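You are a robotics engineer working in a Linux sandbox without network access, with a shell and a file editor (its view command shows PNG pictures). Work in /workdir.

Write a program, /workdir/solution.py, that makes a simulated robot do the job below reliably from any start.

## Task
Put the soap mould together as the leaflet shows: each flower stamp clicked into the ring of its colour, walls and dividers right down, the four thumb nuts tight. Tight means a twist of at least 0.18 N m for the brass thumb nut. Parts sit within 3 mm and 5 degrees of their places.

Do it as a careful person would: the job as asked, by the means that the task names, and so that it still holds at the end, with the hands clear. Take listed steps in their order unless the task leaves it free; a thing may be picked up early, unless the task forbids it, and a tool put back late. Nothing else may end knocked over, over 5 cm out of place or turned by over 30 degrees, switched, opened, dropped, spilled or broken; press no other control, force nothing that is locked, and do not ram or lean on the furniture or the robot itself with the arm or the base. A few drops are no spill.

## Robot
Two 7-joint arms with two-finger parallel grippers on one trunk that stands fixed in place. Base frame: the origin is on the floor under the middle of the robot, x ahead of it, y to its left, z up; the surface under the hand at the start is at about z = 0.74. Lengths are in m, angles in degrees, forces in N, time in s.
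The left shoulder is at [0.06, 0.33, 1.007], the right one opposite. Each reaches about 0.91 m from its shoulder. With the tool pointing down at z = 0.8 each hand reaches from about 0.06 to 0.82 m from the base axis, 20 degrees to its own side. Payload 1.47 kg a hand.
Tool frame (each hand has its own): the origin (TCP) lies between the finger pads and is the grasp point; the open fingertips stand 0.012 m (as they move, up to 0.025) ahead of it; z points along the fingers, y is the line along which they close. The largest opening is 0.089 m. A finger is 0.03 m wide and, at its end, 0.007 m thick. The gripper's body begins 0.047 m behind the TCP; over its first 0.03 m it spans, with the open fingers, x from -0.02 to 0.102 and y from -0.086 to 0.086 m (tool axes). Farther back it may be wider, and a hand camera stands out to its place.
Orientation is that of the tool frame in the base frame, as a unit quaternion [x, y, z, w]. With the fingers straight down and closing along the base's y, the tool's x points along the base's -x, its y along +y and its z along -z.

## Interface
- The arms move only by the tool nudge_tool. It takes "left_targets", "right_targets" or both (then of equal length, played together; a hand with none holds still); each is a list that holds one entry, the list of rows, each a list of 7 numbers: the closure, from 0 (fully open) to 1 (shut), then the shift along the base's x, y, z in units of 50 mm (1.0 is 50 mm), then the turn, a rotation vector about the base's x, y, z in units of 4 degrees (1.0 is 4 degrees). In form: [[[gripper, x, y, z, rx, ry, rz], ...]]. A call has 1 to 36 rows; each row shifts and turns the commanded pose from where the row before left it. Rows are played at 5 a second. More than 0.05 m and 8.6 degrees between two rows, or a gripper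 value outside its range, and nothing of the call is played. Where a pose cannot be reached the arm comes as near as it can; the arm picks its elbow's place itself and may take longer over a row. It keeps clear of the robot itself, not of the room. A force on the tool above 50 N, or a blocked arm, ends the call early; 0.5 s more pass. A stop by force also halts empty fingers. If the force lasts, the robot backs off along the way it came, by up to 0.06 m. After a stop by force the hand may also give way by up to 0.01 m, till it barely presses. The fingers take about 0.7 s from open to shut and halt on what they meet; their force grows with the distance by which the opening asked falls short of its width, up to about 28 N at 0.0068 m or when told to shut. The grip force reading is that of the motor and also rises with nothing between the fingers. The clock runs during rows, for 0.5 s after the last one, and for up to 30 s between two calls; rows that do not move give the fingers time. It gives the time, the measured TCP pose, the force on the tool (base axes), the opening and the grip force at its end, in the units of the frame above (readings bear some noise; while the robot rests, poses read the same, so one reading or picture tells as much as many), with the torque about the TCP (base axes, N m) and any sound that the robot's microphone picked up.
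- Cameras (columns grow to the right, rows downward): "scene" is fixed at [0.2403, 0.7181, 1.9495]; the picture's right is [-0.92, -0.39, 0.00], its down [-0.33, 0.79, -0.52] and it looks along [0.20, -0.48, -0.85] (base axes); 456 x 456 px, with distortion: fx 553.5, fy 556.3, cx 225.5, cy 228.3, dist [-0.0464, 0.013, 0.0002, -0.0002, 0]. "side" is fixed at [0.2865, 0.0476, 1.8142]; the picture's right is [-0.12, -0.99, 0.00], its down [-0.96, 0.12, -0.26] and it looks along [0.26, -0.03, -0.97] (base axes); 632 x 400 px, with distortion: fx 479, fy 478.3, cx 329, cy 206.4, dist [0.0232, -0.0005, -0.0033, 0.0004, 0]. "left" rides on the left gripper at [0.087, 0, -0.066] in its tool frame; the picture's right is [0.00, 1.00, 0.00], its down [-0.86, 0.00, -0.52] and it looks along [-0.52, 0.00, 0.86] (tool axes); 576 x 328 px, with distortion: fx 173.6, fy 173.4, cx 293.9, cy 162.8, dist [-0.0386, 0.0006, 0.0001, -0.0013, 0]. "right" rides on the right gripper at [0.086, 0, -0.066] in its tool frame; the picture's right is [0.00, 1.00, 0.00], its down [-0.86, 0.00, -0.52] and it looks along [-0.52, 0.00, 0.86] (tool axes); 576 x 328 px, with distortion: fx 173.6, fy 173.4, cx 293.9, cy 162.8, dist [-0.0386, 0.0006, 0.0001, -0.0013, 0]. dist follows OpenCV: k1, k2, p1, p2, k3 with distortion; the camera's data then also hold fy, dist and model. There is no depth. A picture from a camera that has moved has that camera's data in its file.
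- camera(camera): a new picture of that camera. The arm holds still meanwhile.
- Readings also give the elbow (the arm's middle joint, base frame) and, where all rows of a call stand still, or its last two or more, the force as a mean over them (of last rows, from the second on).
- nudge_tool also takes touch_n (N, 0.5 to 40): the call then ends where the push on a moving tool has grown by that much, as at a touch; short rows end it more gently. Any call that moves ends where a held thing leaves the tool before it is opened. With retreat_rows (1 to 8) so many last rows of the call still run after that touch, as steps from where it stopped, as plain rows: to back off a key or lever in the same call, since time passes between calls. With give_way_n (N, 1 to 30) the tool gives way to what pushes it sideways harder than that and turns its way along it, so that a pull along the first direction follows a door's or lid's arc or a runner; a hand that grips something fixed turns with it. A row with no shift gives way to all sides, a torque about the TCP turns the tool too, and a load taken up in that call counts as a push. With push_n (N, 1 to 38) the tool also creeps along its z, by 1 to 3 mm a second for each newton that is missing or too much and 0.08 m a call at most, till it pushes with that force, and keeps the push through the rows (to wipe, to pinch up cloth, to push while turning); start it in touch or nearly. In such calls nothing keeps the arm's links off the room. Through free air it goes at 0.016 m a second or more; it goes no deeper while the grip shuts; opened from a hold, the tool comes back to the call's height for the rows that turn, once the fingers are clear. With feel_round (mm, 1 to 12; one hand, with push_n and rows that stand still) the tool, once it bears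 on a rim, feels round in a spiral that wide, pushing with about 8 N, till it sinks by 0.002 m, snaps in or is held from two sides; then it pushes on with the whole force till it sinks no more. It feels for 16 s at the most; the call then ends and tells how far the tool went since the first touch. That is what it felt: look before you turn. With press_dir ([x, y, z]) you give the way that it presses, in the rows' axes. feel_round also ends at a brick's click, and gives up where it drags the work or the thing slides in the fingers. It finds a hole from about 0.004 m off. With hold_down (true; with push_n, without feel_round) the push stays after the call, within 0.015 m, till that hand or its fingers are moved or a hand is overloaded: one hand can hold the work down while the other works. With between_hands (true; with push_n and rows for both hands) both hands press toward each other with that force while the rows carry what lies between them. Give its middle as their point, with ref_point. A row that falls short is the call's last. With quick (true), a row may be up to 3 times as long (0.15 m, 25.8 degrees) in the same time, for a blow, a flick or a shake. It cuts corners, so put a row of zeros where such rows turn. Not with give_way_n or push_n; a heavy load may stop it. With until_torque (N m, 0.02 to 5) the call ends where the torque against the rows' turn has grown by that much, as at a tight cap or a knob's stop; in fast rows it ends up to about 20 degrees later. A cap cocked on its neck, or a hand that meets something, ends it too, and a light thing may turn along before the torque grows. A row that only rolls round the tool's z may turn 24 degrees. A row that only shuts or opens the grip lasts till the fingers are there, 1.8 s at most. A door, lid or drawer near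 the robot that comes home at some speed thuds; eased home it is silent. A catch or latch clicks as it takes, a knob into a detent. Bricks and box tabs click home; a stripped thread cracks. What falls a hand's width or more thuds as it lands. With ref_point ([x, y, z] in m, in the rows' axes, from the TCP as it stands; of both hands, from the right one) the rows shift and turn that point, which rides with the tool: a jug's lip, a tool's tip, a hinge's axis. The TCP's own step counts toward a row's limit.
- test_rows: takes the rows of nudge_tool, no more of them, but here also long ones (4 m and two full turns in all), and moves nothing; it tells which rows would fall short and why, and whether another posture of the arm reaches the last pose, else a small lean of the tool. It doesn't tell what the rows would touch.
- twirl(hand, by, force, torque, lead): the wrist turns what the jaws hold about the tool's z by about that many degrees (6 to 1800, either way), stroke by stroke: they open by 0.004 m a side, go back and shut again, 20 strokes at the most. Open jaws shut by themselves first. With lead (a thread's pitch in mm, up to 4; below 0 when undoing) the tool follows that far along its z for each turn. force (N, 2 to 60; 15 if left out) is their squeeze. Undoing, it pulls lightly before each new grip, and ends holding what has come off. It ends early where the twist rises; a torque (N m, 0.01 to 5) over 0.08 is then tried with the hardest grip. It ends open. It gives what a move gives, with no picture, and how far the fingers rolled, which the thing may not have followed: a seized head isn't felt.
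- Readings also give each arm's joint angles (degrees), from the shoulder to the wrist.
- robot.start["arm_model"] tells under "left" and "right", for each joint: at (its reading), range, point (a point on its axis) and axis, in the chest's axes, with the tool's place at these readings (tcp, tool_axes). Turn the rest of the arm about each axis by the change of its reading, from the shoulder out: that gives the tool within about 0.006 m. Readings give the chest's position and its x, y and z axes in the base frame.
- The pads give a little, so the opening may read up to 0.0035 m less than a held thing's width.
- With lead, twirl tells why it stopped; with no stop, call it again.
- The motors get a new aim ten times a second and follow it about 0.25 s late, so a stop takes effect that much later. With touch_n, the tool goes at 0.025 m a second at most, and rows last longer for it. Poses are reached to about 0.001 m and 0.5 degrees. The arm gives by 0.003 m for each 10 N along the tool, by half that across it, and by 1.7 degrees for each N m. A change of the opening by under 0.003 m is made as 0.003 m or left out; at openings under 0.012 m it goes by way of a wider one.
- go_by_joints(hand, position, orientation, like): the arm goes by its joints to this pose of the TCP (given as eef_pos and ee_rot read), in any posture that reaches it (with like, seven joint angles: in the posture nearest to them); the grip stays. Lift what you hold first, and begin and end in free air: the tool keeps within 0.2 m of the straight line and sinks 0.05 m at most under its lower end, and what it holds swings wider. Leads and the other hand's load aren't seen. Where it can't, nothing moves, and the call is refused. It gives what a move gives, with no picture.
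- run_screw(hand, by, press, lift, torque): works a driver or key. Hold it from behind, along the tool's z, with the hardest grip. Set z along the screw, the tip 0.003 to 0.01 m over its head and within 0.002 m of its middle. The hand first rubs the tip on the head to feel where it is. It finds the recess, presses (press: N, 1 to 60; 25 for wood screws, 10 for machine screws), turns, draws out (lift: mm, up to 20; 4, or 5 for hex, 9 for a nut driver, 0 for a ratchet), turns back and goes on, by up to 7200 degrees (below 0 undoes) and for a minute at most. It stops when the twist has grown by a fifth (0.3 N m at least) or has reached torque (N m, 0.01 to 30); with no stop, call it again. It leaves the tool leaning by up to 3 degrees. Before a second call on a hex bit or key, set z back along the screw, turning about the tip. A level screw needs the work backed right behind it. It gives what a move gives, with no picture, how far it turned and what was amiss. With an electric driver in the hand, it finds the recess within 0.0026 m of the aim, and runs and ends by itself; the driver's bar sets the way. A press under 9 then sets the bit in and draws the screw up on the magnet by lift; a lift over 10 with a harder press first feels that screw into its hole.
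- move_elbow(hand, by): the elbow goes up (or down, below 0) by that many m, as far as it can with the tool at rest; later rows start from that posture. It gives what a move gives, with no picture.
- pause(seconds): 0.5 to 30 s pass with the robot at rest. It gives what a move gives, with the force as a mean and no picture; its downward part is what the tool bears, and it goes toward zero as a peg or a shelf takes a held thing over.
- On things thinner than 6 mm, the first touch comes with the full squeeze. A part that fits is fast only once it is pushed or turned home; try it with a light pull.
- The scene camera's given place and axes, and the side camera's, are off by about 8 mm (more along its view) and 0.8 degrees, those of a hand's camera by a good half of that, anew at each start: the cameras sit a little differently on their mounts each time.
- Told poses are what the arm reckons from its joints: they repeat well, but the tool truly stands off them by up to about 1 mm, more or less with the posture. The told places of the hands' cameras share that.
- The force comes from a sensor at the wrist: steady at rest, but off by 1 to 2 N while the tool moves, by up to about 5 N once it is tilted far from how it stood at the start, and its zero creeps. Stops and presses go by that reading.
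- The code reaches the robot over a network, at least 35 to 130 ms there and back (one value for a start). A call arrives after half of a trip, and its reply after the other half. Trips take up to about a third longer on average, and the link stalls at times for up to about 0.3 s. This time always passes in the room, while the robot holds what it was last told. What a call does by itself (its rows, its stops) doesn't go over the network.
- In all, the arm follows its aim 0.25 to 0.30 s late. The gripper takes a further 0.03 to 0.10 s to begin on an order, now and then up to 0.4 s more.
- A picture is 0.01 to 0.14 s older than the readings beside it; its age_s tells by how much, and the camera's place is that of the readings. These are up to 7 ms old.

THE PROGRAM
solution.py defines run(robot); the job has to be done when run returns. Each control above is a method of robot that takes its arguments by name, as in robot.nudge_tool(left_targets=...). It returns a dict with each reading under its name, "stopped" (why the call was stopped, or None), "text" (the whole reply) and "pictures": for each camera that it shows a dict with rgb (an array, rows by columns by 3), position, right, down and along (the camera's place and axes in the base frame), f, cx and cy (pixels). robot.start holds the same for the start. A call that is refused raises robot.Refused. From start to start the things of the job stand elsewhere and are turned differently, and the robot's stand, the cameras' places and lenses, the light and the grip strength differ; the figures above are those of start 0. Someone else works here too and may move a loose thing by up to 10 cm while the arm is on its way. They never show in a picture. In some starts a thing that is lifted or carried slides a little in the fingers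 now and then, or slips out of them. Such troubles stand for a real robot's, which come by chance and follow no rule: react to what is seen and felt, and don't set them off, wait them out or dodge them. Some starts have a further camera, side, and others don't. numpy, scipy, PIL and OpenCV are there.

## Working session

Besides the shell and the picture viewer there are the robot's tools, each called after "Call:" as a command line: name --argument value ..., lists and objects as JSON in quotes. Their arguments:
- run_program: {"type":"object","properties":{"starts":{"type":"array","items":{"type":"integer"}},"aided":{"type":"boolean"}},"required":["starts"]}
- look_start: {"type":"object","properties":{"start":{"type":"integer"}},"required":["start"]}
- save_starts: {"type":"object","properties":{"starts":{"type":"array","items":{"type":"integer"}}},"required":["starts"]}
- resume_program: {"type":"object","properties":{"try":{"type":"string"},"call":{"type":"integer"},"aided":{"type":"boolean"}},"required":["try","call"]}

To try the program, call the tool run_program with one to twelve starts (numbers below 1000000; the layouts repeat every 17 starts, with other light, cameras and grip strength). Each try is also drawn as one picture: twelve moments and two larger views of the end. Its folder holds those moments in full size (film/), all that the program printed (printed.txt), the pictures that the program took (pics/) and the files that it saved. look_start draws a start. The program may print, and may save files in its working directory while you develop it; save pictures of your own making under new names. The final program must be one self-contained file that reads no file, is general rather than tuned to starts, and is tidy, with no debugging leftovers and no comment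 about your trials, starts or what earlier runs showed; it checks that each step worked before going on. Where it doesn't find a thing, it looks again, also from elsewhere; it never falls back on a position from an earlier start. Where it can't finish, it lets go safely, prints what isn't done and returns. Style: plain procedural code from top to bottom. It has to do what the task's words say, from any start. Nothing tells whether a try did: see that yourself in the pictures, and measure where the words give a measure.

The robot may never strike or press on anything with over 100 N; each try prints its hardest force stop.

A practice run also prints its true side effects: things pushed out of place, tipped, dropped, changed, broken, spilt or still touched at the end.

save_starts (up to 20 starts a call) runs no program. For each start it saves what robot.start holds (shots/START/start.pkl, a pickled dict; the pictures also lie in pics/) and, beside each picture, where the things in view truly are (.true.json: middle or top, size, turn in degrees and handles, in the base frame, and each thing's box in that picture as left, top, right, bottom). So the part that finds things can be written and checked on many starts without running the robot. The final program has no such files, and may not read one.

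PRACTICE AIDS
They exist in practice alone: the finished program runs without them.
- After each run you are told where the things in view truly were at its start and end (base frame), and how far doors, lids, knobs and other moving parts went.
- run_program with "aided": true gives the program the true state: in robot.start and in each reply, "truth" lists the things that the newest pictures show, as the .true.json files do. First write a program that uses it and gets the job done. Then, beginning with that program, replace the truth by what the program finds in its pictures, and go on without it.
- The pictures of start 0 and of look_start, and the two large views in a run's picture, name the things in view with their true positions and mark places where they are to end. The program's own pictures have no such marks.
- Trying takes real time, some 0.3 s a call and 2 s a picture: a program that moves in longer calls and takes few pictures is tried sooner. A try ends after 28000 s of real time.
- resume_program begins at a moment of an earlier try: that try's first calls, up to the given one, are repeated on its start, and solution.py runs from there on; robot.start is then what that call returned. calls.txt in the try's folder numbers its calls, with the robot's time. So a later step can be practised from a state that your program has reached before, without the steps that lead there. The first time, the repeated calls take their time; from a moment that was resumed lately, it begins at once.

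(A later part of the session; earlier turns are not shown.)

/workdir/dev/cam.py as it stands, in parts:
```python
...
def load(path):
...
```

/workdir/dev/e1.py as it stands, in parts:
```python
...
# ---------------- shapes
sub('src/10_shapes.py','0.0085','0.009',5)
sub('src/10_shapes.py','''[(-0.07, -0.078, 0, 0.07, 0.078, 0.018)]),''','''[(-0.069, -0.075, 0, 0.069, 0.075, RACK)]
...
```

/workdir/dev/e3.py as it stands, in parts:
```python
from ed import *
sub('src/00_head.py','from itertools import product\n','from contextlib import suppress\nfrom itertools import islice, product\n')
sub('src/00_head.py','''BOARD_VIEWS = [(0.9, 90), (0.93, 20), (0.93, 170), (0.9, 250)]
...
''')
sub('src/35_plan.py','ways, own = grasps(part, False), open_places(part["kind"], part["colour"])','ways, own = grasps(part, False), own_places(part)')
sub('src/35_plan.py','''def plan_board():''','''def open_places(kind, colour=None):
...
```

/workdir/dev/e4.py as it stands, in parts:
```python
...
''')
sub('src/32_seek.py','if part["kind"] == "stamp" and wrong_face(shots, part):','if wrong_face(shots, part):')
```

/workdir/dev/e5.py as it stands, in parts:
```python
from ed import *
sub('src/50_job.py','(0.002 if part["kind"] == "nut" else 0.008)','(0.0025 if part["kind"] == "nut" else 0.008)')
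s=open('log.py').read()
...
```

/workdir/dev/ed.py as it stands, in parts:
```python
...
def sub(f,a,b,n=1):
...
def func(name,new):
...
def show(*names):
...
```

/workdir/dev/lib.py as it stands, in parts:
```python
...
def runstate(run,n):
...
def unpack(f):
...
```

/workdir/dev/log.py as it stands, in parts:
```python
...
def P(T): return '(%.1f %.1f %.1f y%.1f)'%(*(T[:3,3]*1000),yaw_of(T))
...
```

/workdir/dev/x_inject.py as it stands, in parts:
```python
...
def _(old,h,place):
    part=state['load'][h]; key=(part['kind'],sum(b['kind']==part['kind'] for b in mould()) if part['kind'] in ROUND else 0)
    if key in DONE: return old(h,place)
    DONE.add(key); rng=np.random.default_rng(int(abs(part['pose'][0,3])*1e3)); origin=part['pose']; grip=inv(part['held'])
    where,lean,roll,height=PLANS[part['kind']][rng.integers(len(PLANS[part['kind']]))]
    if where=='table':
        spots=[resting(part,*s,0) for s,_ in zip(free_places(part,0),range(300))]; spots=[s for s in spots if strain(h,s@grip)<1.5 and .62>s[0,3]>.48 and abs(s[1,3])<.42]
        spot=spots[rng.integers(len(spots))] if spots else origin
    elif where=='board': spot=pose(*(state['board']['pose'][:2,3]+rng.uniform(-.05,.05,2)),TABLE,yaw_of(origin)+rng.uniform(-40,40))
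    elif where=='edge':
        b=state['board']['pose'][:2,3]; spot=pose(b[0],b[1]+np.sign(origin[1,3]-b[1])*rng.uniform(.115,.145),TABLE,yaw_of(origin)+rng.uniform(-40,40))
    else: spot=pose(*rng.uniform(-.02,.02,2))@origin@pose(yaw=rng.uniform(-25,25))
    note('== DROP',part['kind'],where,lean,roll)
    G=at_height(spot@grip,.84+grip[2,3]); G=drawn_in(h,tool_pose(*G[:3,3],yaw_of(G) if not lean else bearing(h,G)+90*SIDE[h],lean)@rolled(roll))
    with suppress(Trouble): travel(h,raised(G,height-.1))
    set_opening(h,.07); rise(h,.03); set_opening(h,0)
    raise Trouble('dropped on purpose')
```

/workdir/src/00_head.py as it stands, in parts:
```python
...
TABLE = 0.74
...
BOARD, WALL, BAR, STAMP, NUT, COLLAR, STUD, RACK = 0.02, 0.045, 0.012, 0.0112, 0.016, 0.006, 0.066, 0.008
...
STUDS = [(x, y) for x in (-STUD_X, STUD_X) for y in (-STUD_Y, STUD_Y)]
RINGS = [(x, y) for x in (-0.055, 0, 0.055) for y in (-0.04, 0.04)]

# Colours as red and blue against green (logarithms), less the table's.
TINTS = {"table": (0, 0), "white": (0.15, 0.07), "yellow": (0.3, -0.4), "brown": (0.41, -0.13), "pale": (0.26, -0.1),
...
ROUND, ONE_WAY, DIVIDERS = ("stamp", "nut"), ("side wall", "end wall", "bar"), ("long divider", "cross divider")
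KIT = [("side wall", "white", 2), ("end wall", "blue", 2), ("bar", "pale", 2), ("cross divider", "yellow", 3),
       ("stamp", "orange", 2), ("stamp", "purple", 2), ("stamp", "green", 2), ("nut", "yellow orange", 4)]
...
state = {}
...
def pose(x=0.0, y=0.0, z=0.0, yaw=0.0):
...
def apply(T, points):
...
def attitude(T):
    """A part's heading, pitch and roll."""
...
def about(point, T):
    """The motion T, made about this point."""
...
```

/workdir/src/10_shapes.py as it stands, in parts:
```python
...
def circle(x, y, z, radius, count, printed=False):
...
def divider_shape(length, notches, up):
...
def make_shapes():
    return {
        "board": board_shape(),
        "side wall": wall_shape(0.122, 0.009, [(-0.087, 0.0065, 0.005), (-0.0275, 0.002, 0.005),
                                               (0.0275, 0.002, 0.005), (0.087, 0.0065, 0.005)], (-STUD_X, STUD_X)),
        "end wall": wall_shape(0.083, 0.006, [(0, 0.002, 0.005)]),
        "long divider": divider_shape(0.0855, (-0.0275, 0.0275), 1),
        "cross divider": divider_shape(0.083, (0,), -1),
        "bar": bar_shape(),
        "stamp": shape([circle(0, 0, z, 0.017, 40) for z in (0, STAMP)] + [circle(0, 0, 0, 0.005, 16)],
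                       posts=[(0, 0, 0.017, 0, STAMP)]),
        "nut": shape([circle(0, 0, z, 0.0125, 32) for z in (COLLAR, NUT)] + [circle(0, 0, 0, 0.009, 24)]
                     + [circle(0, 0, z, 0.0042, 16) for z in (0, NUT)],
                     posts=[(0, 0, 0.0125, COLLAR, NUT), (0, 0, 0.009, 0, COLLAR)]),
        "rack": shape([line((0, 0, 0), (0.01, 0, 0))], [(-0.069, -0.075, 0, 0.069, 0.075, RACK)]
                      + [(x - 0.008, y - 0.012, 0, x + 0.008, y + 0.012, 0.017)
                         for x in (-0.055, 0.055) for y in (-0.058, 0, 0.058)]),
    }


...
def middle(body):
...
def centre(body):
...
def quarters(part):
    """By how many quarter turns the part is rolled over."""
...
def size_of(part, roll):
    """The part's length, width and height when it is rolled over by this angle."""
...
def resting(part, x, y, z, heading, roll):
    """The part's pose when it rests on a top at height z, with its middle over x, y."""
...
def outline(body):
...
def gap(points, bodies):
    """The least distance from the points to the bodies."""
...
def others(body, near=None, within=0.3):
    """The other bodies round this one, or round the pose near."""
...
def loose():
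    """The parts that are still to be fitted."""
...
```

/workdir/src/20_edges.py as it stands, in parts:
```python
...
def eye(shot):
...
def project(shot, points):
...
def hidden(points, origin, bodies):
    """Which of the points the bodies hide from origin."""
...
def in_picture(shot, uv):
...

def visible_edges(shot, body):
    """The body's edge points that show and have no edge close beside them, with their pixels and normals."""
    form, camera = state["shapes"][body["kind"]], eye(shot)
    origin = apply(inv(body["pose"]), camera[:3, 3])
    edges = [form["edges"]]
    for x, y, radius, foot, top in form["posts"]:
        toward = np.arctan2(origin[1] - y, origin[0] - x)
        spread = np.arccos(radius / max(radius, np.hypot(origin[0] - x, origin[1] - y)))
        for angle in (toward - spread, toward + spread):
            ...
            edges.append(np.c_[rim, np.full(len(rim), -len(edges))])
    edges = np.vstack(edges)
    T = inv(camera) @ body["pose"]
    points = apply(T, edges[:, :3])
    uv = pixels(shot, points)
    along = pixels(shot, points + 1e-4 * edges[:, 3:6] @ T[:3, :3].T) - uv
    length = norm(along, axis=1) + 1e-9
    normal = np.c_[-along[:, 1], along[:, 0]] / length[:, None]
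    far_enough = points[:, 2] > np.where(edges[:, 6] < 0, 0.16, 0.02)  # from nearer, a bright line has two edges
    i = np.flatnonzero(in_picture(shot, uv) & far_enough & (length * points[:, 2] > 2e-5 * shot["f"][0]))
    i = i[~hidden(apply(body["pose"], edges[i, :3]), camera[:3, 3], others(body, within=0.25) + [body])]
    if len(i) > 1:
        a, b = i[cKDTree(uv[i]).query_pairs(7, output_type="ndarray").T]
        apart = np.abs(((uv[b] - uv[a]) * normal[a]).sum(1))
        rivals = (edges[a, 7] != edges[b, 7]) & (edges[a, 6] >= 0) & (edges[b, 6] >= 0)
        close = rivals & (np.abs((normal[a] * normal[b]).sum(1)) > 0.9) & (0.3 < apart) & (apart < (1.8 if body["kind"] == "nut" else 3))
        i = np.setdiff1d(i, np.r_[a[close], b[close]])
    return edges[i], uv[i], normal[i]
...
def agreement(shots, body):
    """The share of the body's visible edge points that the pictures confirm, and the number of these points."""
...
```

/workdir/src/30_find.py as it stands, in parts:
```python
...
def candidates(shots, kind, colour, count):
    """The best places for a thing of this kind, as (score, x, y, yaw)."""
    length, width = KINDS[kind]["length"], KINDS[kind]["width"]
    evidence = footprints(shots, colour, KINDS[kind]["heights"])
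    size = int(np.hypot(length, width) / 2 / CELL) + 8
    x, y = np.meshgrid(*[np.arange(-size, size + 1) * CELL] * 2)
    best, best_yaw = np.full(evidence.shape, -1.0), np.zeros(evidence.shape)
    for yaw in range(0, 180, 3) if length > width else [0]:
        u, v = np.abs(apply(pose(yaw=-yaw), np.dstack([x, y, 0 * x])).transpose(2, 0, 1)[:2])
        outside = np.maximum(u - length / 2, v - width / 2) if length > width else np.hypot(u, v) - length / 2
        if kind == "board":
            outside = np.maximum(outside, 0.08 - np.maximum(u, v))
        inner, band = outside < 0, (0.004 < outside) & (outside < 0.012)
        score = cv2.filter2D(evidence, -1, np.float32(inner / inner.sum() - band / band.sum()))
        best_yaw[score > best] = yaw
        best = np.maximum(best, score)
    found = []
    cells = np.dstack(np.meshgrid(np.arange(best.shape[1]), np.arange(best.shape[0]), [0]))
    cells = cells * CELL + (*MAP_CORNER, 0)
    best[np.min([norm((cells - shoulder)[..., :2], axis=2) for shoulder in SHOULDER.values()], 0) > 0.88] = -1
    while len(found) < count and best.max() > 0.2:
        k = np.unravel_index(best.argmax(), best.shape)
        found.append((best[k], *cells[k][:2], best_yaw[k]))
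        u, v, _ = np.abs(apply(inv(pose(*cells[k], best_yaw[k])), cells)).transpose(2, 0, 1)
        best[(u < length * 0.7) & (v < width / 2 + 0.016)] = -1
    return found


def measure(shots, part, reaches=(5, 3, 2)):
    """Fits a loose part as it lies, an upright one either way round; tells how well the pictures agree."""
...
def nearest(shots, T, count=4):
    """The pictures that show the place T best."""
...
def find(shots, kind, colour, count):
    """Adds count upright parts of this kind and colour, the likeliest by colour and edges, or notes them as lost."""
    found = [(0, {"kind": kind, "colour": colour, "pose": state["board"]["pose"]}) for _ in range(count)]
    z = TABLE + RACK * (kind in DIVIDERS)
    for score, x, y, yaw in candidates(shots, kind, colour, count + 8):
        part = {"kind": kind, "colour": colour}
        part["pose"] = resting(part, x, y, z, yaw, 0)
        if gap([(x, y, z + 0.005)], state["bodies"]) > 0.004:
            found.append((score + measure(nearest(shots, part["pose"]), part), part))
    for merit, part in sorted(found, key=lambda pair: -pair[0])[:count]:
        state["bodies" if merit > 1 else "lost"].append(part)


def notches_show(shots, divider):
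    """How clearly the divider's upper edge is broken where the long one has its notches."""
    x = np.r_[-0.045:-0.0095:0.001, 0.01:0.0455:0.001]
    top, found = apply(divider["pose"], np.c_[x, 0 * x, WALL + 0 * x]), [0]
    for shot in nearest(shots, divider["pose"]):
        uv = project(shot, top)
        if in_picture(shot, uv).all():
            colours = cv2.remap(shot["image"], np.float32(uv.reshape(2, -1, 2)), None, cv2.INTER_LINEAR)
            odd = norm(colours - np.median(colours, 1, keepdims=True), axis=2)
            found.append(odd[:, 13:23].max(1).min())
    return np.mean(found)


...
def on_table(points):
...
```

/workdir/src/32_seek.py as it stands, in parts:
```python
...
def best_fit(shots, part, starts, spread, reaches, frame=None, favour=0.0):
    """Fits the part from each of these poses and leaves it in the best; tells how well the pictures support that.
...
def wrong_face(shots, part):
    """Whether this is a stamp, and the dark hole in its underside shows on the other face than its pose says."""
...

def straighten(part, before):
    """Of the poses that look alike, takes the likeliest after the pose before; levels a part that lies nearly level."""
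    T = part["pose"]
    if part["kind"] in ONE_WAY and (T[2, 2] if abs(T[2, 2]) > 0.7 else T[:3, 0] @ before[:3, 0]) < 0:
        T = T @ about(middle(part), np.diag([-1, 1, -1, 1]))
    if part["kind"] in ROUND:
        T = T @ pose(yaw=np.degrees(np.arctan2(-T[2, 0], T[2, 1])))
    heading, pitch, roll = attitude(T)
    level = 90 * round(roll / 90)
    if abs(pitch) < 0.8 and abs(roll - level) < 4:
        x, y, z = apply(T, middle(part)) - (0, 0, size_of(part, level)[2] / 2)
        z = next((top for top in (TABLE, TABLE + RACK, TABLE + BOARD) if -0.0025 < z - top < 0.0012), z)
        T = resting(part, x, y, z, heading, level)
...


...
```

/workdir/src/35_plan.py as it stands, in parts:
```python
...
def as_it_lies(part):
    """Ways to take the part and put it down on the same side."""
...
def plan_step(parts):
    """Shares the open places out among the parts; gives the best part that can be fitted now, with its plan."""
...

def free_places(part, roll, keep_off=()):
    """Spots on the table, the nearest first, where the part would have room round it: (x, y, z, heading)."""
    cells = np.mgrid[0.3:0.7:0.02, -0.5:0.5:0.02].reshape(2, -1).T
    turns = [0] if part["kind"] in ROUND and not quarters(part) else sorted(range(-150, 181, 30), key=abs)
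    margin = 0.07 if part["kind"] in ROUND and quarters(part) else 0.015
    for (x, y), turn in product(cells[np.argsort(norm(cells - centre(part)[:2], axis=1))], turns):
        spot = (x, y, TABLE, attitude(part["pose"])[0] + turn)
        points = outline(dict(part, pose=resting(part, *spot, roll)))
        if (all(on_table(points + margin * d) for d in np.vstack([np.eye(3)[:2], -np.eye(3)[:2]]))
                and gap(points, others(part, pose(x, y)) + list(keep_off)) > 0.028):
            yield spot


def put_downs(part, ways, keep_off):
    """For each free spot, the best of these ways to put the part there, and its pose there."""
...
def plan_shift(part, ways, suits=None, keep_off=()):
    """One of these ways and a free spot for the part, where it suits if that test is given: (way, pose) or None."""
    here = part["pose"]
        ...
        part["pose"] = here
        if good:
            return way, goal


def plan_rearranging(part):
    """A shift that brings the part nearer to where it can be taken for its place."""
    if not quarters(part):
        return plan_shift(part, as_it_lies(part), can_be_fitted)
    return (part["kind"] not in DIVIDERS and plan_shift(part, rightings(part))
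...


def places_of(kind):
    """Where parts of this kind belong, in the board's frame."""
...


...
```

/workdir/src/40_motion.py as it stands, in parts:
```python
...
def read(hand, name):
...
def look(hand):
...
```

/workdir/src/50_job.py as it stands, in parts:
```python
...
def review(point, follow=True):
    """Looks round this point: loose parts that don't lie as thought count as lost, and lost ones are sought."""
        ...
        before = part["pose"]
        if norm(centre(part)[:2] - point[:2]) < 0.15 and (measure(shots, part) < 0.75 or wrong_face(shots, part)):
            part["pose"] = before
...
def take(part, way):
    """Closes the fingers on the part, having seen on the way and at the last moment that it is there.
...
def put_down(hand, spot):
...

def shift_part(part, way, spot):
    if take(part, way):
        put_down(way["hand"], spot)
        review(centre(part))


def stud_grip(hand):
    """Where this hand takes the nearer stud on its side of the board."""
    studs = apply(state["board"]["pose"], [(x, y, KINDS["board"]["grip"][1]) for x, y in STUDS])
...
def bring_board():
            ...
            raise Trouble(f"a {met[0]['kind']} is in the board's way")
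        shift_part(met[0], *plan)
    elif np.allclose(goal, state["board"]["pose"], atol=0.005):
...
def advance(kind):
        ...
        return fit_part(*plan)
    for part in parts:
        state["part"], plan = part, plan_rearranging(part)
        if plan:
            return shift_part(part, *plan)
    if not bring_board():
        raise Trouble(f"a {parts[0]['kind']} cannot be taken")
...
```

View /workdir/dev/v.png

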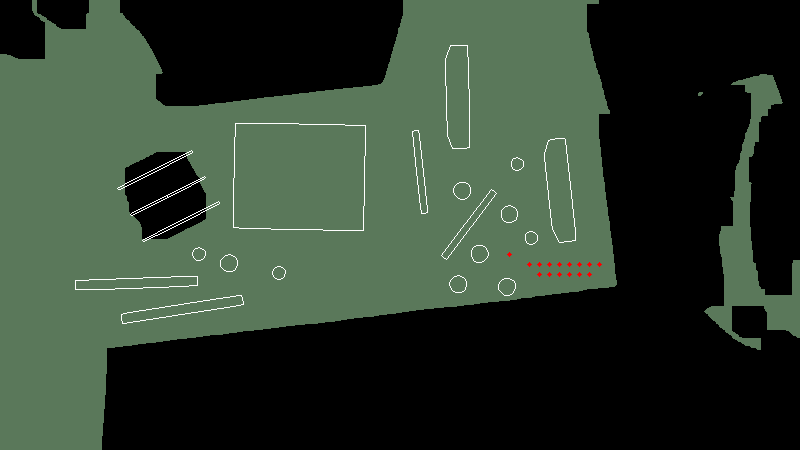

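```bash
cd /workdir/dev; cat > t_nuts.py <<'EOF'
from lib import *
for f in sorted(glob.glob('/workdir/runs/02*/survey*.pkl')):
    d,sh=unpack(f); state['bodies']=[b for b in state['bodies'] if b['kind'] not in('nut','rack')]
    out=[]
    for score,x,y,yaw in candidates(sh,'nut','yellow orange',20):
        part={'kind':'nut','colour':'yellow orange'}; part['pose']=resting(part,x,y,TABLE,yaw,0)
        out.append('(%.0f %.0f %.2f %.2f)'%(x*1e3,y*1e3,score,measure(nearest(sh,part['pose']),part)) if gap([(x,y,TABLE+.005)],state['bodies'])>.004 else '-')
    print(f[14:26],len(sh),*out)
EOF
python3 t_nuts.py; grep survey ../runs/025_start122/log.txt
```

```text
021_start119 18 - (462 22 0.86 0.95) (522 -128 0.79 0.92) - (586 -294 0.56 0.95) (458 -366 0.55 0.96) - (736 260 0.36 0.40) (730 298 0.34 0.20) (716 378 0.33 0.36) - - (722 342 0.31 0.30) - (796 266 0.29 0.35) (792 304 0.27 0.40) (778 388 0.26 0.41) (786 338 0.25 0.26) -
021_start120 18 - - (434 42 0.87 0.91) (438 -42 0.85 0.91) (432 -358 0.72 0.94) (908 -322 0.52 0.38) (544 290 0.31 0.50) (604 274 0.31 0.37) (916 -274 0.29 0.37) (532 -428 0.28 0.96) (670 294 0.28 0.41) (574 384 0.27 0.52) (616 314 0.27 0.26) (556 330 0.26 0.26) - (684 340 0.24 0.36) (630 358 0.24 0.46) - (694 370 0.21 0.44)
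021_start121 18 - - (424 4 0.78 0.98) (328 -28 0.70 0.87) (294 -430 0.61 0.93) (816 -442 0.60 0.42) (368 -498 0.57 0.91) (532 250 0.33 0.29) (588 226 0.31 0.39) (644 204 0.29 0.33) (556 302 0.29 0.40) (572 336 0.27 0.41) (832 -394 0.26 0.39) (608 266 0.25 0.29) (624 302 0.23 0.24) (656 236 0.23 0.12) (684 306 0.21 0.21)
021_start123 18 - - (354 76 0.79 0.99) (444 -294 0.67 0.94) (898 -226 0.66 0.37) (328 156 0.59 0.96) (456 -376 0.57 0.95) (906 -174 0.50 0.41) (490 452 0.26 0.28) - - - - (924 -176 0.21 0.35) - -
021_start130 18 - - (360 -18 0.84 0.94) (392 -120 0.68 0.82) (892 -450 0.66 0.52) (480 -372 0.57 0.89) (364 -456 0.46 0.91) (906 -402 0.46 0.35) (738 202 0.38 0.39) (728 244 0.32 0.29) (718 286 0.32 0.24) (670 232 0.31 0.22) (660 276 0.29 0.38) - (612 216 0.26 0.28) (678 192 0.25 0.23) (712 316 0.22 0.43) (924 -408 0.22 0.28) - (654 306 0.21 0.40)
021_start131 18 - - (382 -12 0.80 0.98) (386 -80 0.68 0.97) (910 -398 0.52 0.45) (378 -482 0.48 0.88) (922 -352 0.37 0.38) (706 248 0.35 0.47) (688 286 0.32 0.26) (634 262 0.30 0.34) (650 226 0.29 0.33) (452 -440 0.28 0.94) (596 200 0.28 0.28) (664 338 0.26 0.39) - - (618 298 0.20 0.29)
024_start121 18 - - (426 4 0.79 0.99) (328 -28 0.69 0.90) (294 -430 0.63 0.97) (368 -498 0.59 0.91) (818 -442 0.53 0.50) (532 250 0.34 0.35) (590 226 0.31 0.35) (644 204 0.30 0.32) (558 304 0.29 0.31) (832 -394 0.28 0.38) (572 336 0.27 0.45) (608 264 0.25 0.23) (658 240 0.23 0.22) (624 302 0.23 0.28) (686 306 0.21 0.30)
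024_start122 18 - - (518 -20 0.77 0.79) (482 -88 0.59 0.89) (430 -512 0.49 0.90) (804 232 0.35 0.33) (746 214 0.35 0.24) (818 186 0.34 0.46) (734 258 0.33 0.26) (756 174 0.32 0.36) (796 266 0.31 0.43) (726 288 0.30 0.44) (680 222 0.29 0.29) (788 296 0.29 0.53) (668 266 0.27 0.39) (688 192 0.26 0.28) (700 160 0.25 0.35) (498 -436 0.22 0.93)
024_start124 18 - - (502 242 0.79 0.87) (452 94 0.77 0.94) (720 -236 0.69 0.88) (574 -264 0.59 0.98) (744 440 0.39 0.29) (702 526 0.36 0.27) (726 476 0.35 0.16) (692 412 0.34 0.30) - (690 556 0.31 0.35) (672 452 0.31 0.22) (618 424 0.30 0.18) (652 490 0.30 0.24) (638 522 0.30 0.28) (604 454 0.28 0.14) (586 486 0.27 0.35)
024_start130 18 - - (360 -16 0.84 0.93) (392 -120 0.68 0.93) (892 -450 0.67 0.41) (480 -372 0.56 0.90) (906 -402 0.45 0.43) (364 -456 0.44 0.93) (738 202 0.38 0.49) (728 244 0.33 0.28) (670 230 0.33 0.34) (718 286 0.32 0.31) (660 274 0.30 0.27) - - (678 192 0.26 0.30) (924 -408 0.24 0.32) (654 304 0.23 0.44) (712 316 0.22 0.36) -
#44 t108 survey cpu10 ['orange', 'purple', 'green'] board 692,-34,81; side wall 583,265,-104; side wall 497,208,-101; end wall 702,-240,162; end wall 656,-358,45; bar 672,-469,-4; bar 581,-560,-14; cross divider 733,230,105; long divider 678,212,105; cross divider 789,244,105; stamp 493,-150,-0; stamp 559,-345,-0; stamp 578,-212,-0; stamp 463,-322,-0; stamp 464,-384,0; stamp 508,-215,-0; nut 518,-21,-0; nut 481,-88,-0; nut 430,-512,0; rack 734,229,105; LOST ['nut']
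```

```bash
cd /workdir/dev; cat > t_nuts.py <<'EOF'
from lib import *
from collections import defaultdict
R=defaultdict(list)
for f in sorted(glob.glob('/workdir/runs/02*/survey*.pkl')):
    d,sh=unpack(f); true=state['bodies']; state['bodies']=true[:1]
    for kind,colour,count in KIT[:-1]:
        T=[b for b in true if b.get('colour')==colour]; z=TABLE+RACK*(kind in DIVIDERS)
        for score,x,y,yaw in candidates(sh,kind,colour,count+8):
            part={'kind':kind,'colour':colour}; part['pose']=resting(part,x,y,z,yaw,0)
            if gap([(x,y,z+.005)],state['bodies'])>.004:
                m=measure(nearest(sh,part['pose']),part); R[kind,min(norm(centre(b)-centre(part)) for b in T)<.01].append((round(float(score),2),round(float(m),2)))
        state['bodies']+=T
for (k,t),v in sorted(R.items()): print(k,t,len(v),sorted(v,key=lambda p:(p[0]/2+p[1])*(1 if t else -1))[:7])
EOF
python3 t_nuts.py
```

```text
bar False 75 [(0.45, 0.43), (0.37, 0.45), (0.4, 0.38), (0.44, 0.36), (0.4, 0.37), (0.38, 0.37), (0.38, 0.37)]
bar True 20 [(0.71, 0.77), (0.8, 0.96), (0.82, 0.96), (0.78, 0.98), (0.76, 0.99), (0.79, 0.98), (0.85, 0.95)]
cross divider False 5 [(0.21, 0.38), (0.2, 0.32), (0.22, 0.3), (0.21, 0.27), (0.21, 0.21)]
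cross divider True 30 [(0.53, 0.65), (0.59, 0.65), (0.53, 0.7), (0.58, 0.69), (0.53, 0.74), (0.49, 0.78), (0.63, 0.72)]
end wall False 39 [(0.25, 0.54), (0.25, 0.5), (0.25, 0.47), (0.25, 0.45), (0.25, 0.43), (0.24, 0.43), (0.24, 0.4)]
end wall True 20 [(0.79, 0.75), (0.71, 0.82), (0.78, 0.8), (0.85, 0.88), (0.72, 0.99), (0.93, 0.91), (0.93, 0.92)]
side wall False 80 [(0.57, 0.6), (0.47, 0.59), (0.49, 0.5), (0.49, 0.5), (0.53, 0.46), (0.6, 0.42), (0.47, 0.47)]
side wall True 20 [(0.49, 0.76), (0.49, 0.78), (0.37, 0.89), (0.61, 0.88), (0.55, 0.91), (0.61, 0.9), (0.61, 0.91)]
stamp False 30 [(0.25, 0.49), (0.25, 0.46), (0.29, 0.42), (0.29, 0.41), (0.25, 0.43), (0.26, 0.42), (0.32, 0.39)]
stamp True 60 [(0.52, 0.86), (0.28, 0.99), (0.87, 0.7), (0.31, 0.99), (0.73, 0.79), (0.9, 0.71), (0.71, 0.81)]
```

```bash
cd /workdir/dev; cat > e6.py <<'EOF'
from ed import *
sub('src/30_find.py','best.max() > 0.2','best.max() > 0.15')
sub('src/30_find.py','count + 8):','count * 7):')
sub('src/30_find.py','(score + measure(','(score / 2 + measure(')
sub('src/30_find.py','merit > 1 else','merit > 0.82 else')
sub('src/00_head.py','''RINGS = [(x, y) for x in (-0.055, 0, 0.055) for y in (-0.04, 0.04)]
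''','''RINGS = [(x, y) for x in (-0.055, 0, 0.055) for y in (-0.04, 0.04)]
NOTCHES = {"long divider": ((-0.0275, 0.0275), 1), "cross divider": ((0,), -1)}  # places; open upward (1) or downward
''')
sub('src/10_shapes.py','divider_shape(0.0855, (-0.0275, 0.0275), 1)','divider_shape(0.0855, *NOTCHES["long divider"])')
sub('src/10_shapes.py','divider_shape(0.083, (0,), -1)','divider_shape(0.083, *NOTCHES["cross divider"])')
sub('src/20_edges.py','''def visible_edges(''','''def colours_at(shot, points, bodies=()):
    """The picture's colours at these points; not a number where a point doesn't show."""
    uv = project(shot, points)
    colours = cv2.remap(shot["image"], np.float32([uv]), None, cv2.INTER_LINEAR)[0]
    colours[~in_picture(shot, uv) | hidden(points, eye(shot)[:3, 3], bodies)] = np.nan
    return colours


def visible_edges(''')
func('wrong_face','''
def upside_down(shots, part):
    """Whether a stamp's dark hole or a divider's notches show on the other side than its pose says."""
    vote, near = 0, others(part)
    for shot in shots:
        origin = apply(inv(part["pose"]), eye(shot)[:3, 3])
        if part["kind"] == "stamp":
            rings = [circle(0, 0, STAMP * (origin[2] > 0), radius, 12)[:, :3] for radius in (0.002, 0.009)]
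            inner, outer = (colours_at(shot, apply(part["pose"], ring), near).mean() + 1 for ring in rings)
            vote += (origin[2] / norm(origin)) ** 3 * np.nan_to_num(np.clip(0.73 - inner / outer, -0.1, 0.1))
        elif part["kind"] in DIVIDERS:
            places, up = NOTCHES[part["kind"]]
            points = [(x + aside, 0, WALL / 2 + edge * z) for edge in (-up, up) for aside in (0, -0.006, 0.006)
                      for x in places for z in np.linspace(0.005, 0.02, 6)]
            colours = colours_at(shot, apply(part["pose"], points), near).reshape(2, 3, -1, 3)
            wrong, right = norm(colours[:, 1:] - colours[:, :1], axis=3).min(1)
            vote += np.nansum(wrong - right)
    state["vote"] = vote
    return vote > 0
''')
sub('src/32_seek.py','wrong_face(','upside_down(')
sub('src/50_job.py','wrong_face(','upside_down(')
func('notches_show','''
def notches_show(shots, divider):
    """How clearly the divider's upper edge is broken where the long one has its notches."""
    x = np.r_[-0.045:-0.0095:0.001, 0.01:0.0455:0.001]
    top, found = apply(divider["pose"], np.c_[x, 0 * x, WALL + 0 * x]), [0]
    for shot in nearest(shots, divider["pose"]):
        colours = colours_at(shot, top).reshape(2, -1, 3)
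        odd = norm(colours - np.median(colours, 1, keepdims=True), axis=2)
        found.append(odd[:, 13:23].max(1).min())
    return np.nanmean(found)
''')
func('free_places','''
def free_places(part, roll, keep_off=()):
    """Spots on the table, the roomy and near ones first, where the part could lie: (x, y, z, heading)."""
    cells = np.mgrid[0.3:0.72:0.02, -0.7:0.71:0.02].reshape(2, -1).T
    cells = cells[np.argsort(norm(cells - centre(part)[:2], axis=1))]
    turns = [0] if part["kind"] in ROUND and not quarters(part) else sorted(range(-150, 181, 30), key=abs)
    margin = 0.07 if part["kind"] in ROUND and quarters(part) or part["kind"] in DIVIDERS else 0.015
    for room, (x, y), turn in product((0.028, 0.014), cells, turns):
        spot = (x, y, TABLE, attitude(part["pose"])[0] + turn)
        points = outline(dict(part, pose=resting(part, *spot, roll)))
        if (all(on_table(points + margin * d) for d in np.vstack([np.eye(3)[:2], -np.eye(3)[:2]]))
                and gap(points, others(part, pose(x, y)) + list(keep_off)) > room):
            yield spot
''')
EOF
python3 e6.py
cat > t.py <<'EOF'
from lib import *
for f in sorted(glob.glob('/tmp/found_*')):
    ok,p,found=pickle.load(open(f,'rb'))
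    if not ok or p['kind'] not in DIVIDERS: continue
    r,s,n=f[11:-4].split('_'); d,sh=unpack(f'/workdir/runs/{r}_start{s}/drop{n}.pkl'); state['bodies']=state['bodies']+found
    v=[]
    for q in sh: upside_down([q],p); v.append(int(state['vote']))
    print(r,s,n,p['kind'],attitude(p['pose']).round(),centre(p).round(3),v,sum(v))
for run in ('025_start121','025_start122'):
  S=sorted(int(f.split('state')[-1][:-4]) for f in glob.glob(f'/workdir/runs/{run}/state*'))
  for n in sorted(int(f.split('round')[-1][:-4]) for f in glob.glob(f'/workdir/runs/{run}/round*')):
    if n not in S or n>1200: continue
    d,sh=unpack(f'/workdir/runs/{run}/round{n}.pkl'); runstate(run,n)
    for p in loose():
        if p['kind'] in DIVIDERS and norm(centre(p)[:2]-d['point'][:2])<.15:
            v=[]
            for q in sh: upside_down([q],p); v.append(int(state['vote']))
            print(run[-3:],n,p['kind'],attitude(p['pose']).round(),centre(p).round(3),v,sum(v),'%.2f'%agreement(sh,p)[0])
EOF
python3 t.py
```

```text
024 121 110 cross divider [-129.   -1.  -73.] [0.6  0.03 0.77] [590, 855, 899, 551, 488, 359] 3742
024 121 64 long divider [96. 10. 85.] [0.55 0.31 0.76] [1842, 1596, 1191, 524, 281, 975] 6409
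024 121 86 cross divider [156.  -0.  -0.] [0.68 0.48 0.76] [-7, -297, -393, -10, -201, -259] -1167
024 122 111 cross divider [136.   0.  90.] [0.75 0.06 0.76] [-449, -650, -706, -750, -584, -535] -3674
024 122 64 long divider [-103.   10.  -85.] [0.65 0.21 0.76] [1293, 340, 961, 1438, 1405, 1580] 7017
024 122 87 cross divider [135.  -0.  -0.] [0.66 0.44 0.76] [-67, -6, -543, -4, -34, -386] -1040
024 124 116 cross divider [93.  0. 74.] [0.71 0.23 0.77] [-233, -341, -287, -198, -227, -243] -1529
024 124 64 long divider [-67.   0.   0.] [0.62 0.44 0.77] [-264, -166, -791, -239, -37, -366] -1863
024 124 89 cross divider [-64.  -0.   0.] [ 0.58 -0.12  0.76] [-244, -50, -123, -96, -42, -160] -715
024 130 110 cross divider [-87.  -0. -84.] [ 0.56 -0.09  0.76] [198, 175, 116, 190, 229, 191] 1099
024 130 63 long divider [118.  -0. -86.] [0.6  0.25 0.76] [910, 1476, 1482, 824, 729, 775] 6196
024 130 86 cross divider [-48.   0.   0.] [0.62 0.46 0.76] [-6, -30, -450, 1, -35, -372] -892
121 104 cross divider [66. -0. -0.] [0.62 0.28 0.77] [-118, 0, -2, -22, -41, 0] -183 0.94
121 104 long divider [66.  0.  0.] [0.57 0.3  0.77] [-273, -185, -225, -398, -179, -95] -1355 0.89
121 280 long divider [66.  0.  4.] [0.57 0.3  0.77] [-232, -342, -295, -488, -101, -95] -1553 0.86
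121 280 cross divider [66.  0.  0.] [0.62 0.28 0.77] [-110, 0, -49, -32, -13, -105] -309 0.39
121 614 long divider [62. 14. 80.] [0.59 0.02 0.79] [212, 491, 316, 667, 1003, 829] 3518 0.85
121 652 long divider [-111.  -15.  -86.] [0.6  0.01 0.79] [1791, 1099, 303, 277, 395, 1065] 4930 0.76
121 688 long divider [-110.  -15.  -86.] [0.6  0.01 0.79] [1701, 850, 272, 373, 438, 1094] 4728 0.77
121 779 cross divider [ 84.  16. -49.] [0.51 0.03 0.8 ] [-71, -374, -671, -489, -496, -8] -2109 0.80
121 911 cross divider [84. -0.  0.] [0.38 0.02 0.76] [-23, -87, -221, -28, -86, -124] -569 0.97
121 1031 cross divider [-114.    0.   -0.] [0.68 0.25 0.77] [-143, -50, -63, -202, 5, -12] -465 0.89
121 1150 cross divider [79. -0. 83.] [0.39 0.02 0.74] [-240, -232, -383, -224, -207, -426] -1712 0.78
122 149 cross divider [105.  -0.   0.] [0.73 0.23 0.77] [0, 0, -2, -34, -122, -177] -335 0.95
122 149 long divider [105.   0.  -0.] [0.68 0.21 0.77] [-298, -282, -464, -25, -283, -184] -1536 0.92
122 715 cross divider [105.  -0.  -0.] [0.79 0.24 0.77] [-139, -54, -55, -51, -35, -85] -419 0.95
122 715 long divider [-75.  -0. -62.] [0.71 0.22 0.76] [-1594, -1489, -2139, -1411, -1220, -1602] -9455 0.75
122 715 cross divider [-75.   0. -10.] [0.73 0.23 0.77] [-61, 4, 35, -66, -64, -21] -173 0.92
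122 744 cross divider [105.  -0.  -0.] [0.79 0.24 0.77] [-163, -73, -21, -48, -148, -128] -581 0.98
122 744 cross divider [-75.   0. -10.] [0.73 0.23 0.77] [-118, 1, 35, -60, -75, -18] -235 0.92
122 744 long divider [-75.   0. 114.] [0.71 0.22 0.76] [1672, 1333, 1993, 1405, 1189, 1619] 9211 0.81
122 773 cross divider [105.  -0.  -0.] [0.79 0.24 0.77] [-142, -58, -14, -26, -119, -91] -450 0.98
122 773 cross divider [-75.   0. -10.] [0.73 0.23 0.77] [-50, -16, 54, -113, -40, -6] -171 0.93
122 773 long divider [-75.   0. 114.] [0.71 0.22 0.76] [1594, 1610, 1907, 1626, 1195, 1551] 9483 0.79
122 802 cross divider [105.  -0.  -0.] [0.79 0.24 0.77] [-111, -57, -24, -31, -45, -76] -344 0.99
122 802 cross divider [-75.   0. -10.] [0.73 0.23 0.77] [-4, -7, 34, -53, -46, -4] -80 0.94
122 802 long divider [-75.   0. 114.] [0.71 0.22 0.76] [1696, 1368, 2021, 1411, 1121, 1388] 9005 0.81
122 830 cross divider [105.  -0.  -0.] [0.79 0.24 0.77] [-171, -48, -23, -60, -190, -83] -575 0.93
122 830 cross divider [-75.   0. -10.] [0.73 0.23 0.77] [-72, -25, -20, -57, -57, -9] -240 0.97
122 830 long divider [-75.   0. 114.] [0.71 0.22 0.76] [1542, 1426, 1950, 1547, 1151, 1554] 9170 0.80
122 858 cross divider [105.  -0.  -0.] [0.79 0.24 0.77] [-142, -60, -23, -100, -121, -75] -521 0.95
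122 858 cross divider [-75.   0. -10.] [0.73 0.23 0.77] [-56, 10, -47, -84, -6, -4] -187 0.94
122 858 long divider [-75.   0. 114.] [0.71 0.22 0.76] [1662, 1518, 2037, 1524, 1096, 1530] 9367 0.77
122 886 cross divider [105.  -0.  -0.] [0.79 0.24 0.77] [-187, -63, -15, -42, -111, -85] -503 0.98
122 886 cross divider [-75.   0. -10.] [0.73 0.23 0.77] [-95, -29, -30, -79, -4, -6] -243 0.94
122 886 long divider [-75.   0. 114.] [0.71 0.22 0.76] [1729, 1293, 1889, 1471, 1118, 1602] 9102 0.80
122 915 cross divider [105.  -0.   0.] [0.79 0.24 0.77] [-103, -71, -12, -65, -112, -120] -483 0.93
122 915 cross divider [-75.   0. -10.] [0.73 0.23 0.77] [-32, -13, 27, -68, -28, -7] -121 0.93
122 915 long divider [-75.   0. 114.] [0.71 0.22 0.76] [1486, 1152, 2063, 1549, 1066, 1610] 8926 0.80
```

```bash
cd /workdir/dev; cat > e7.py <<'EOF'
from ed import *
sub('src/32_seek.py','    state["vote"] = vote\n','')
sub('src/20_edges.py','''    far_enough = points[:, 2] > np.where(edges[:, 6] < 0, 0.16, 0.02)  # from nearer, a bright line has two edges
    i = np.flatnonzero(in_picture(shot, uv) & far_enough & (length''','''    # A thin top is a bright line only while it faces up, and from afar.
    shows = np.where(edges[:, 6] < 0, (points[:, 2] > 0.16) & (body["pose"][2, 2] > 0.8), points[:, 2] > 0.02)
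    i = np.flatnonzero(in_picture(shot, uv) & shows & (length''')
func('straighten','''
def straighten(shots, part, before):
    """Of the poses that look alike, takes the likeliest after the pose before; levels a part that may lie level."""
    T = part["pose"]
    if upside_down(shots, part) or (part["kind"] in ONE_WAY
                                    and (T[2, 2] if abs(T[2, 2]) > 0.7 else T[:3, 0] @ before[:3, 0]) < 0):
        T = T @ about(middle(part), np.diag([-1, 1, -1, 1]))
    if part["kind"] in ROUND:
        T = T @ pose(yaw=np.degrees(np.arctan2(-T[2, 0], T[2, 1])))
    part["pose"], (heading, pitch, roll) = T, attitude(T)
    level = 90 * round(roll / 90)
    if abs(pitch) < 2 and abs(roll - level) < 10:
        x, y, z = centre(part) - (0, 0, size_of(part, level)[2] / 2)
        z = next((top for top in (TABLE, TABLE + RACK, TABLE + BOARD) if -0.0025 < z - top < 0.0012), z)
        best_fit(shots, part, [resting(part, x, y, z, heading, level), T], (3, 3, 0.1, 0.01, 0.01, 0.01), (2, 2),
                 pose(x, y, z), 0.08)
''')
sub('src/32_seek.py','''            if upside_down(shots, part):
                best_fit(shots, part, [part["pose"] @ flips[1]], spread, (2, 2))
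            straighten(part, before)''','''            straighten(shots, part, before)''')
sub('src/35_plan.py','''def places_of(kind):''','''def plan_making_room(part):
    """A shift that takes the nearest loose neighbour away from the part: (neighbour, way, pose) or None."""
    for other in sorted(loose(), key=lambda other: gap(outline(part), [other])):
        if other is not part and gap(outline(part), [other]) < 0.025:
            plan = plan_shift(other, as_it_lies(other), keep_off=[dict(other)])
            if plan:
                return other, *plan


def places_of(kind):''')
sub('src/35_plan.py','''        if good:
            return way, goal''','''        if good:
            return part, way, goal''')
sub('src/35_plan.py','''given: (way, pose) or None''','''given: (part, way, pose) or None''')
sub('src/35_plan.py',''': (neighbour, way, pose) or None."""''','''."""''')
sub('src/35_plan.py','return other, *plan','return plan')
sub('src/50_job.py','shift_part(met[0], *plan)','shift_part(*plan)')
sub('src/50_job.py','''    for part in parts:
        state["part"], plan = part, plan_rearranging(part)
        if plan:
            return shift_part(part, *plan)
''','''    for planner, part in product((plan_rearranging, plan_making_room), parts):
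        state["part"], plan = part, planner(part)
        if plan:
            return shift_part(*plan)
''')
func('shift_part','''
def shift_part(part, way, spot):
    hand, turned = way["hand"], quarters(part)
    if take(part, way):
        put_down(hand, spot)
        if turned or measure([look(hand)], part, (6, 3, 2, 2)) < 0.7:
            review(centre(part))
''')
EOF
python3 e7.py
cat > t.py <<'EOF'
from lib import *
exec(open('log.py').read().split("def note")[0].split("import pickle")[1].split("\n",1)[1])
def Q(p): return '%s %s @%s %s'%(p['kind'],p.get('colour','')[:3],np.rint(centre(p)*1000).astype(int),np.rint(attitude(p['pose'])).astype(int))
def W(w): return '%s c%.1f g%s o%.0f'%(w['hand'],w['cost'],P(w['grip']),w['opening']*1000)+(' <= '+W(w['first']) if 'first' in w else '')
for f in sys.argv[1:]:
    d,sh=unpack('/workdir/runs/'+f); look_round=lambda p:sh
    if 'point' not in d: d['point']=centre(d['part']); state.update(lost=[d['part']],part=d['part'],random=np.random.default_rng(0),setbacks=0)
    t=time.process_time(); review(d['point'],False); p=state['part']
    print(f,[Q(b)+' %.2f'%agreement(sh,b)[0] for b in loose() if norm(centre(b)[:2]-d['point'][:2])<.15],'lost',[b['kind'] for b in state['lost']])
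    a=plan_step([p]); what='fit'
    if not a: a=plan_rearranging(p); what='rearr'
    if not a: a=plan_making_room(p); what='room'
    print('      ',what,a and (Q(a[0]),W(a[1]),P(a[2])),'t%.0f'%(time.process_time()-t),flush=True)
EOF
cp t.py t_review.py; export OMP_NUM_THREADS=1; python3 t.py 025_start121/round{251,265,614,652,779,1150}.pkl 025_start122/round{715,744}.pkl > /tmp/o0 & python3 t.py 024_start121/drop{110,64}.pkl 024_start122/drop{111,64}.pkl 024_start130/drop{110,63}.pkl > /tmp/o1; wait; cat /tmp/o0 /tmp/o1
```

```text
Traceback (most recent call last):
  File "all_src", line 1081, in call
KeyError: 'robot'

During handling of the above exception, another exception occurred:

Traceback (most recent call last):
  File "/workdir/dev/t.py", line 8, in <module>
    t=time.process_time(); review(d['point'],False); p=state['part']
                           ~~~~~~^^^^^^^^^^^^^^^^^^
  File "all_src", line 1347, in review
  File "all_src", line 1272, in look_round
  File "all_src", line 1242, in look_from
  File "all_src", line 1216, in set_opening
  File "all_src", line 1131, in play
  File "all_src", line 1082, in call
KeyError: 'robot'
Traceback (most recent call last):
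  File "all_src", line 1081, in call
KeyError: 'robot'

During handling of the above exception, another exception occurred:

Traceback (most recent call last):
  File "/workdir/dev/t.py", line 8, in <module>
    t=time.process_time(); review(d['point'],False); p=state['part']
                           ~~~~~~^^^^^^^^^^^^^^^^^^
  File "all_src", line 1347, in review
  File "all_src", line 1272, in look_round
  File "all_src", line 1242, in look_from
  File "all_src", line 1216, in set_opening
  File "all_src", line 1131, in play
  File "all_src", line 1082, in call
KeyError: 'robot'
```

```bash
cd /workdir/dev; sed -i 's/look_round=lambda p:sh/review.__globals__["look_round"]=lambda p:sh/' t_review.py;  export OMP_NUM_THREADS=1; python3 t_review.py 025_start121/round{251,265,614,652,779,1150}.pkl 025_start122/round{715,744}.pkl > /tmp/o0 & python3 t_review.py 024_start121/drop{110,64}.pkl 024_start122/drop{111,64}.pkl 024_start130/drop{110,63}.pkl > /tmp/o1; wait; cat /tmp/o0 /tmp/o1
```

```text
025_start121/round251.pkl ['side wall whi @[556 379 754] [-138    0  -79] 0.92', 'long divider yel @[570 301 771] [66  0  4] 0.90', 'stamp pur @[530 295 746] [15  0  0] 0.70'] lost []
       rearr ('side wall whi @[556 379 754] [-138    0  -79]', 'right c15.9 g(20.0 0.0 47.0 y-0.0) o42 <= left c8.9 g(-60.0 -16.2 22.5 y-0.0) o69', '(340.0 200.0 740.0 y-78.4)') t28
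025_start121/round265.pkl ['side wall whi @[556 379 754] [-138    0  -79] 0.96', 'long divider yel @[570 301 771] [66  0  4] 0.85', 'cross divider yel @[676 254 771] [-114    0   -4] 0.95', 'cross divider yel @[623 278 771] [66  0  4] 0.95', 'stamp pur @[530 296 746] [-103    0    0] 0.77'] lost []
       rearr ('side wall whi @[556 379 754] [-138    0  -79]', 'right c15.9 g(20.0 0.0 47.0 y-0.0) o42 <= left c8.9 g(-60.0 -16.2 22.5 y-0.0) o69', '(340.0 200.0 740.0 y-78.4)') t32
025_start121/round614.pkl ['long divider yel @[592  18 786] [-118  -14   96] 0.90'] lost []
       fit ('long divider yel @[592  18 786] [-118  -14   96]', 'right c14.1 g(0.0 0.0 50.0 y180.0) o27 <= left c9.1 g(60.0 22.2 22.5 y151.1) o69', '(0.0 0.0 0.0 y-0.0)') t9
025_start121/round652.pkl ['long divider yel @[603  15 786] [ 69  15 -93] 0.94'] lost []
       fit ('long divider yel @[603  15 786] [ 69  15 -93]', 'left c16.0 g(0.0 0.0 50.0 y180.0) o27 <= right c11.0 g(-60.0 -22.2 22.5 y151.1) o69', '(0.0 0.0 0.0 y-0.0)') t10
025_start121/round779.pkl ['nut yel @[426   4 748] [0 0 0] 0.90', 'cross divider yel @[508  27 798] [ 84  16 -49] 0.92'] lost []
       fit ('cross divider yel @[508  27 798] [ 84  16 -49]', 'left c25.6 g(27.0 -0.0 50.0 y180.0) o27 <= right c20.6 g(-60.0 -24.4 22.5 y151.1) o69', '(27.5 0.0 0.0 y-90.0)') t7
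025_start121/round1150.pkl ['nut yel @[428   4 748] [0 0 0] 0.90', 'nut yel @[328 -28 748] [0 0 0] 0.89', 'cross divider yel @[390  21 742] [79  0 90] 0.95'] lost []
       fit ('cross divider yel @[390  21 742] [79  0 90]', 'left c14.5 g(-27.0 0.0 50.0 y-0.0) o27 <= right c9.5 g(40.0 22.2 22.5 y-0.0) o69', '(27.5 0.0 0.0 y90.0)') t10
025_start122/round715.pkl ['cross divider yel @[789 244 770] [105   0   0] 0.95', 'nut yel @[622 159 748] [111   0   0] 0.92', 'long divider yel @[710 219 758] [105   0  67] 0.87', 'cross divider yel @[734 229 775] [105   3   7] 0.45'] lost []
       room ('cross divider yel @[734 229 775] [105   3   7]', 'left c2.0 g(27.0 -0.0 50.0 y180.0) o27', '(700.0 380.0 740.0 y15.3)') t19
025_start122/round744.pkl ['cross divider yel @[789 244 770] [105   0   0] 0.98', 'nut yel @[621 159 748] [111   0   0] 0.94', 'long divider yel @[710 218 758] [-75   0 -62] 0.84', 'cross divider yel @[734 230 770] [-75   0 -10] 0.91'] lost []
       room ('cross divider yel @[734 230 770] [-75   0 -10]', 'left c6.2 g(-27.0 -0.8 50.0 y0.0) o27', '(700.0 380.0 740.0 y-165.3)') t7
024_start121/drop110.pkl ['cross divider yel @[605  32 768] [  51    1 -103] 0.93'] lost []
       fit ('cross divider yel @[605  32 768] [  51    1 -103]', 'left c13.9 g(27.0 -0.0 50.0 y180.0) o27 <= right c8.9 g(-40.0 -22.2 22.5 y151.1) o69', '(27.5 0.0 0.0 y-90.0)') t8
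024_start121/drop64.pkl ['cross divider yel @[673 256 771] [66  0  0] 0.95', 'cross divider yel @[621 279 771] [66  0  0] 0.92', 'long divider yel @[554 309 757] [ 96  10 -90] 0.95'] lost []
       fit ('long divider yel @[554 309 757] [ 96  10 -90]', 'right c15.9 g(0.0 0.0 50.0 y-0.0) o27 <= left c10.9 g(75.0 -22.2 22.5 y-0.0) o69', '(0.0 0.0 0.0 y180.0)') t9
024_start122/drop111.pkl ['cross divider yel @[748  60 761] [136   0  90] 0.96'] lost []
       fit ('cross divider yel @[748  60 761] [136   0  90]', 'right c26.3 g(27.0 -0.0 50.0 y180.0) o27 <= left c21.3 g(-60.0 28.7 20.9 y-20.0) o57', '(-27.5 0.0 0.0 y-90.0)') t6
024_start122/drop64.pkl ['side wall whi @[583 265 763] [-104    0    0] 0.95', 'cross divider yel @[733 229 770] [105   0   0] 0.97', 'cross divider yel @[790 244 770] [105   0   0] 0.95', 'long divider yel @[649 213 756] [-103   10   89] 0.97'] lost []
       fit ('long divider yel @[649 213 756] [-103   10   89]', 'right c11.8 g(0.0 0.0 50.0 y180.0) o27 <= left c6.8 g(-60.0 22.2 22.5 y151.1) o69', '(0.0 0.0 0.0 y-0.0)') t8
024_start130/drop110.pkl ['end wall blu @[ 580 -202  762] [-175    0    0] 0.97', 'cross divider yel @[560 -90 761] [ 93   0 -90] 0.91'] lost []
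       fit ('cross divider yel @[560 -90 761] [ 93   0 -90]', 'left c11.1 g(27.0 -0.0 50.0 y180.0) o27 <= right c6.1 g(-40.0 -22.2 22.5 y151.1) o69', '(27.5 0.0 0.0 y-90.0)') t8
024_start130/drop63.pkl ['side wall whi @[514 288 763] [-100    0    0] 0.93', 'cross divider yel @[660 250 770] [102   0   0] 0.98', 'cross divider yel @[717 262 770] [102   0   0] 0.96', 'long divider yel @[602 253 763] [-62   0 -90] 0.94'] lost []
       fit ('long divider yel @[602 253 763] [-62   0 -90]', 'right c14.0 g(0.0 0.0 50.0 y-0.0) o27 <= left c9.0 g(-60.0 -22.2 22.5 y-0.0) o57', '(0.0 0.0 0.0 y-0.0)') t9
```

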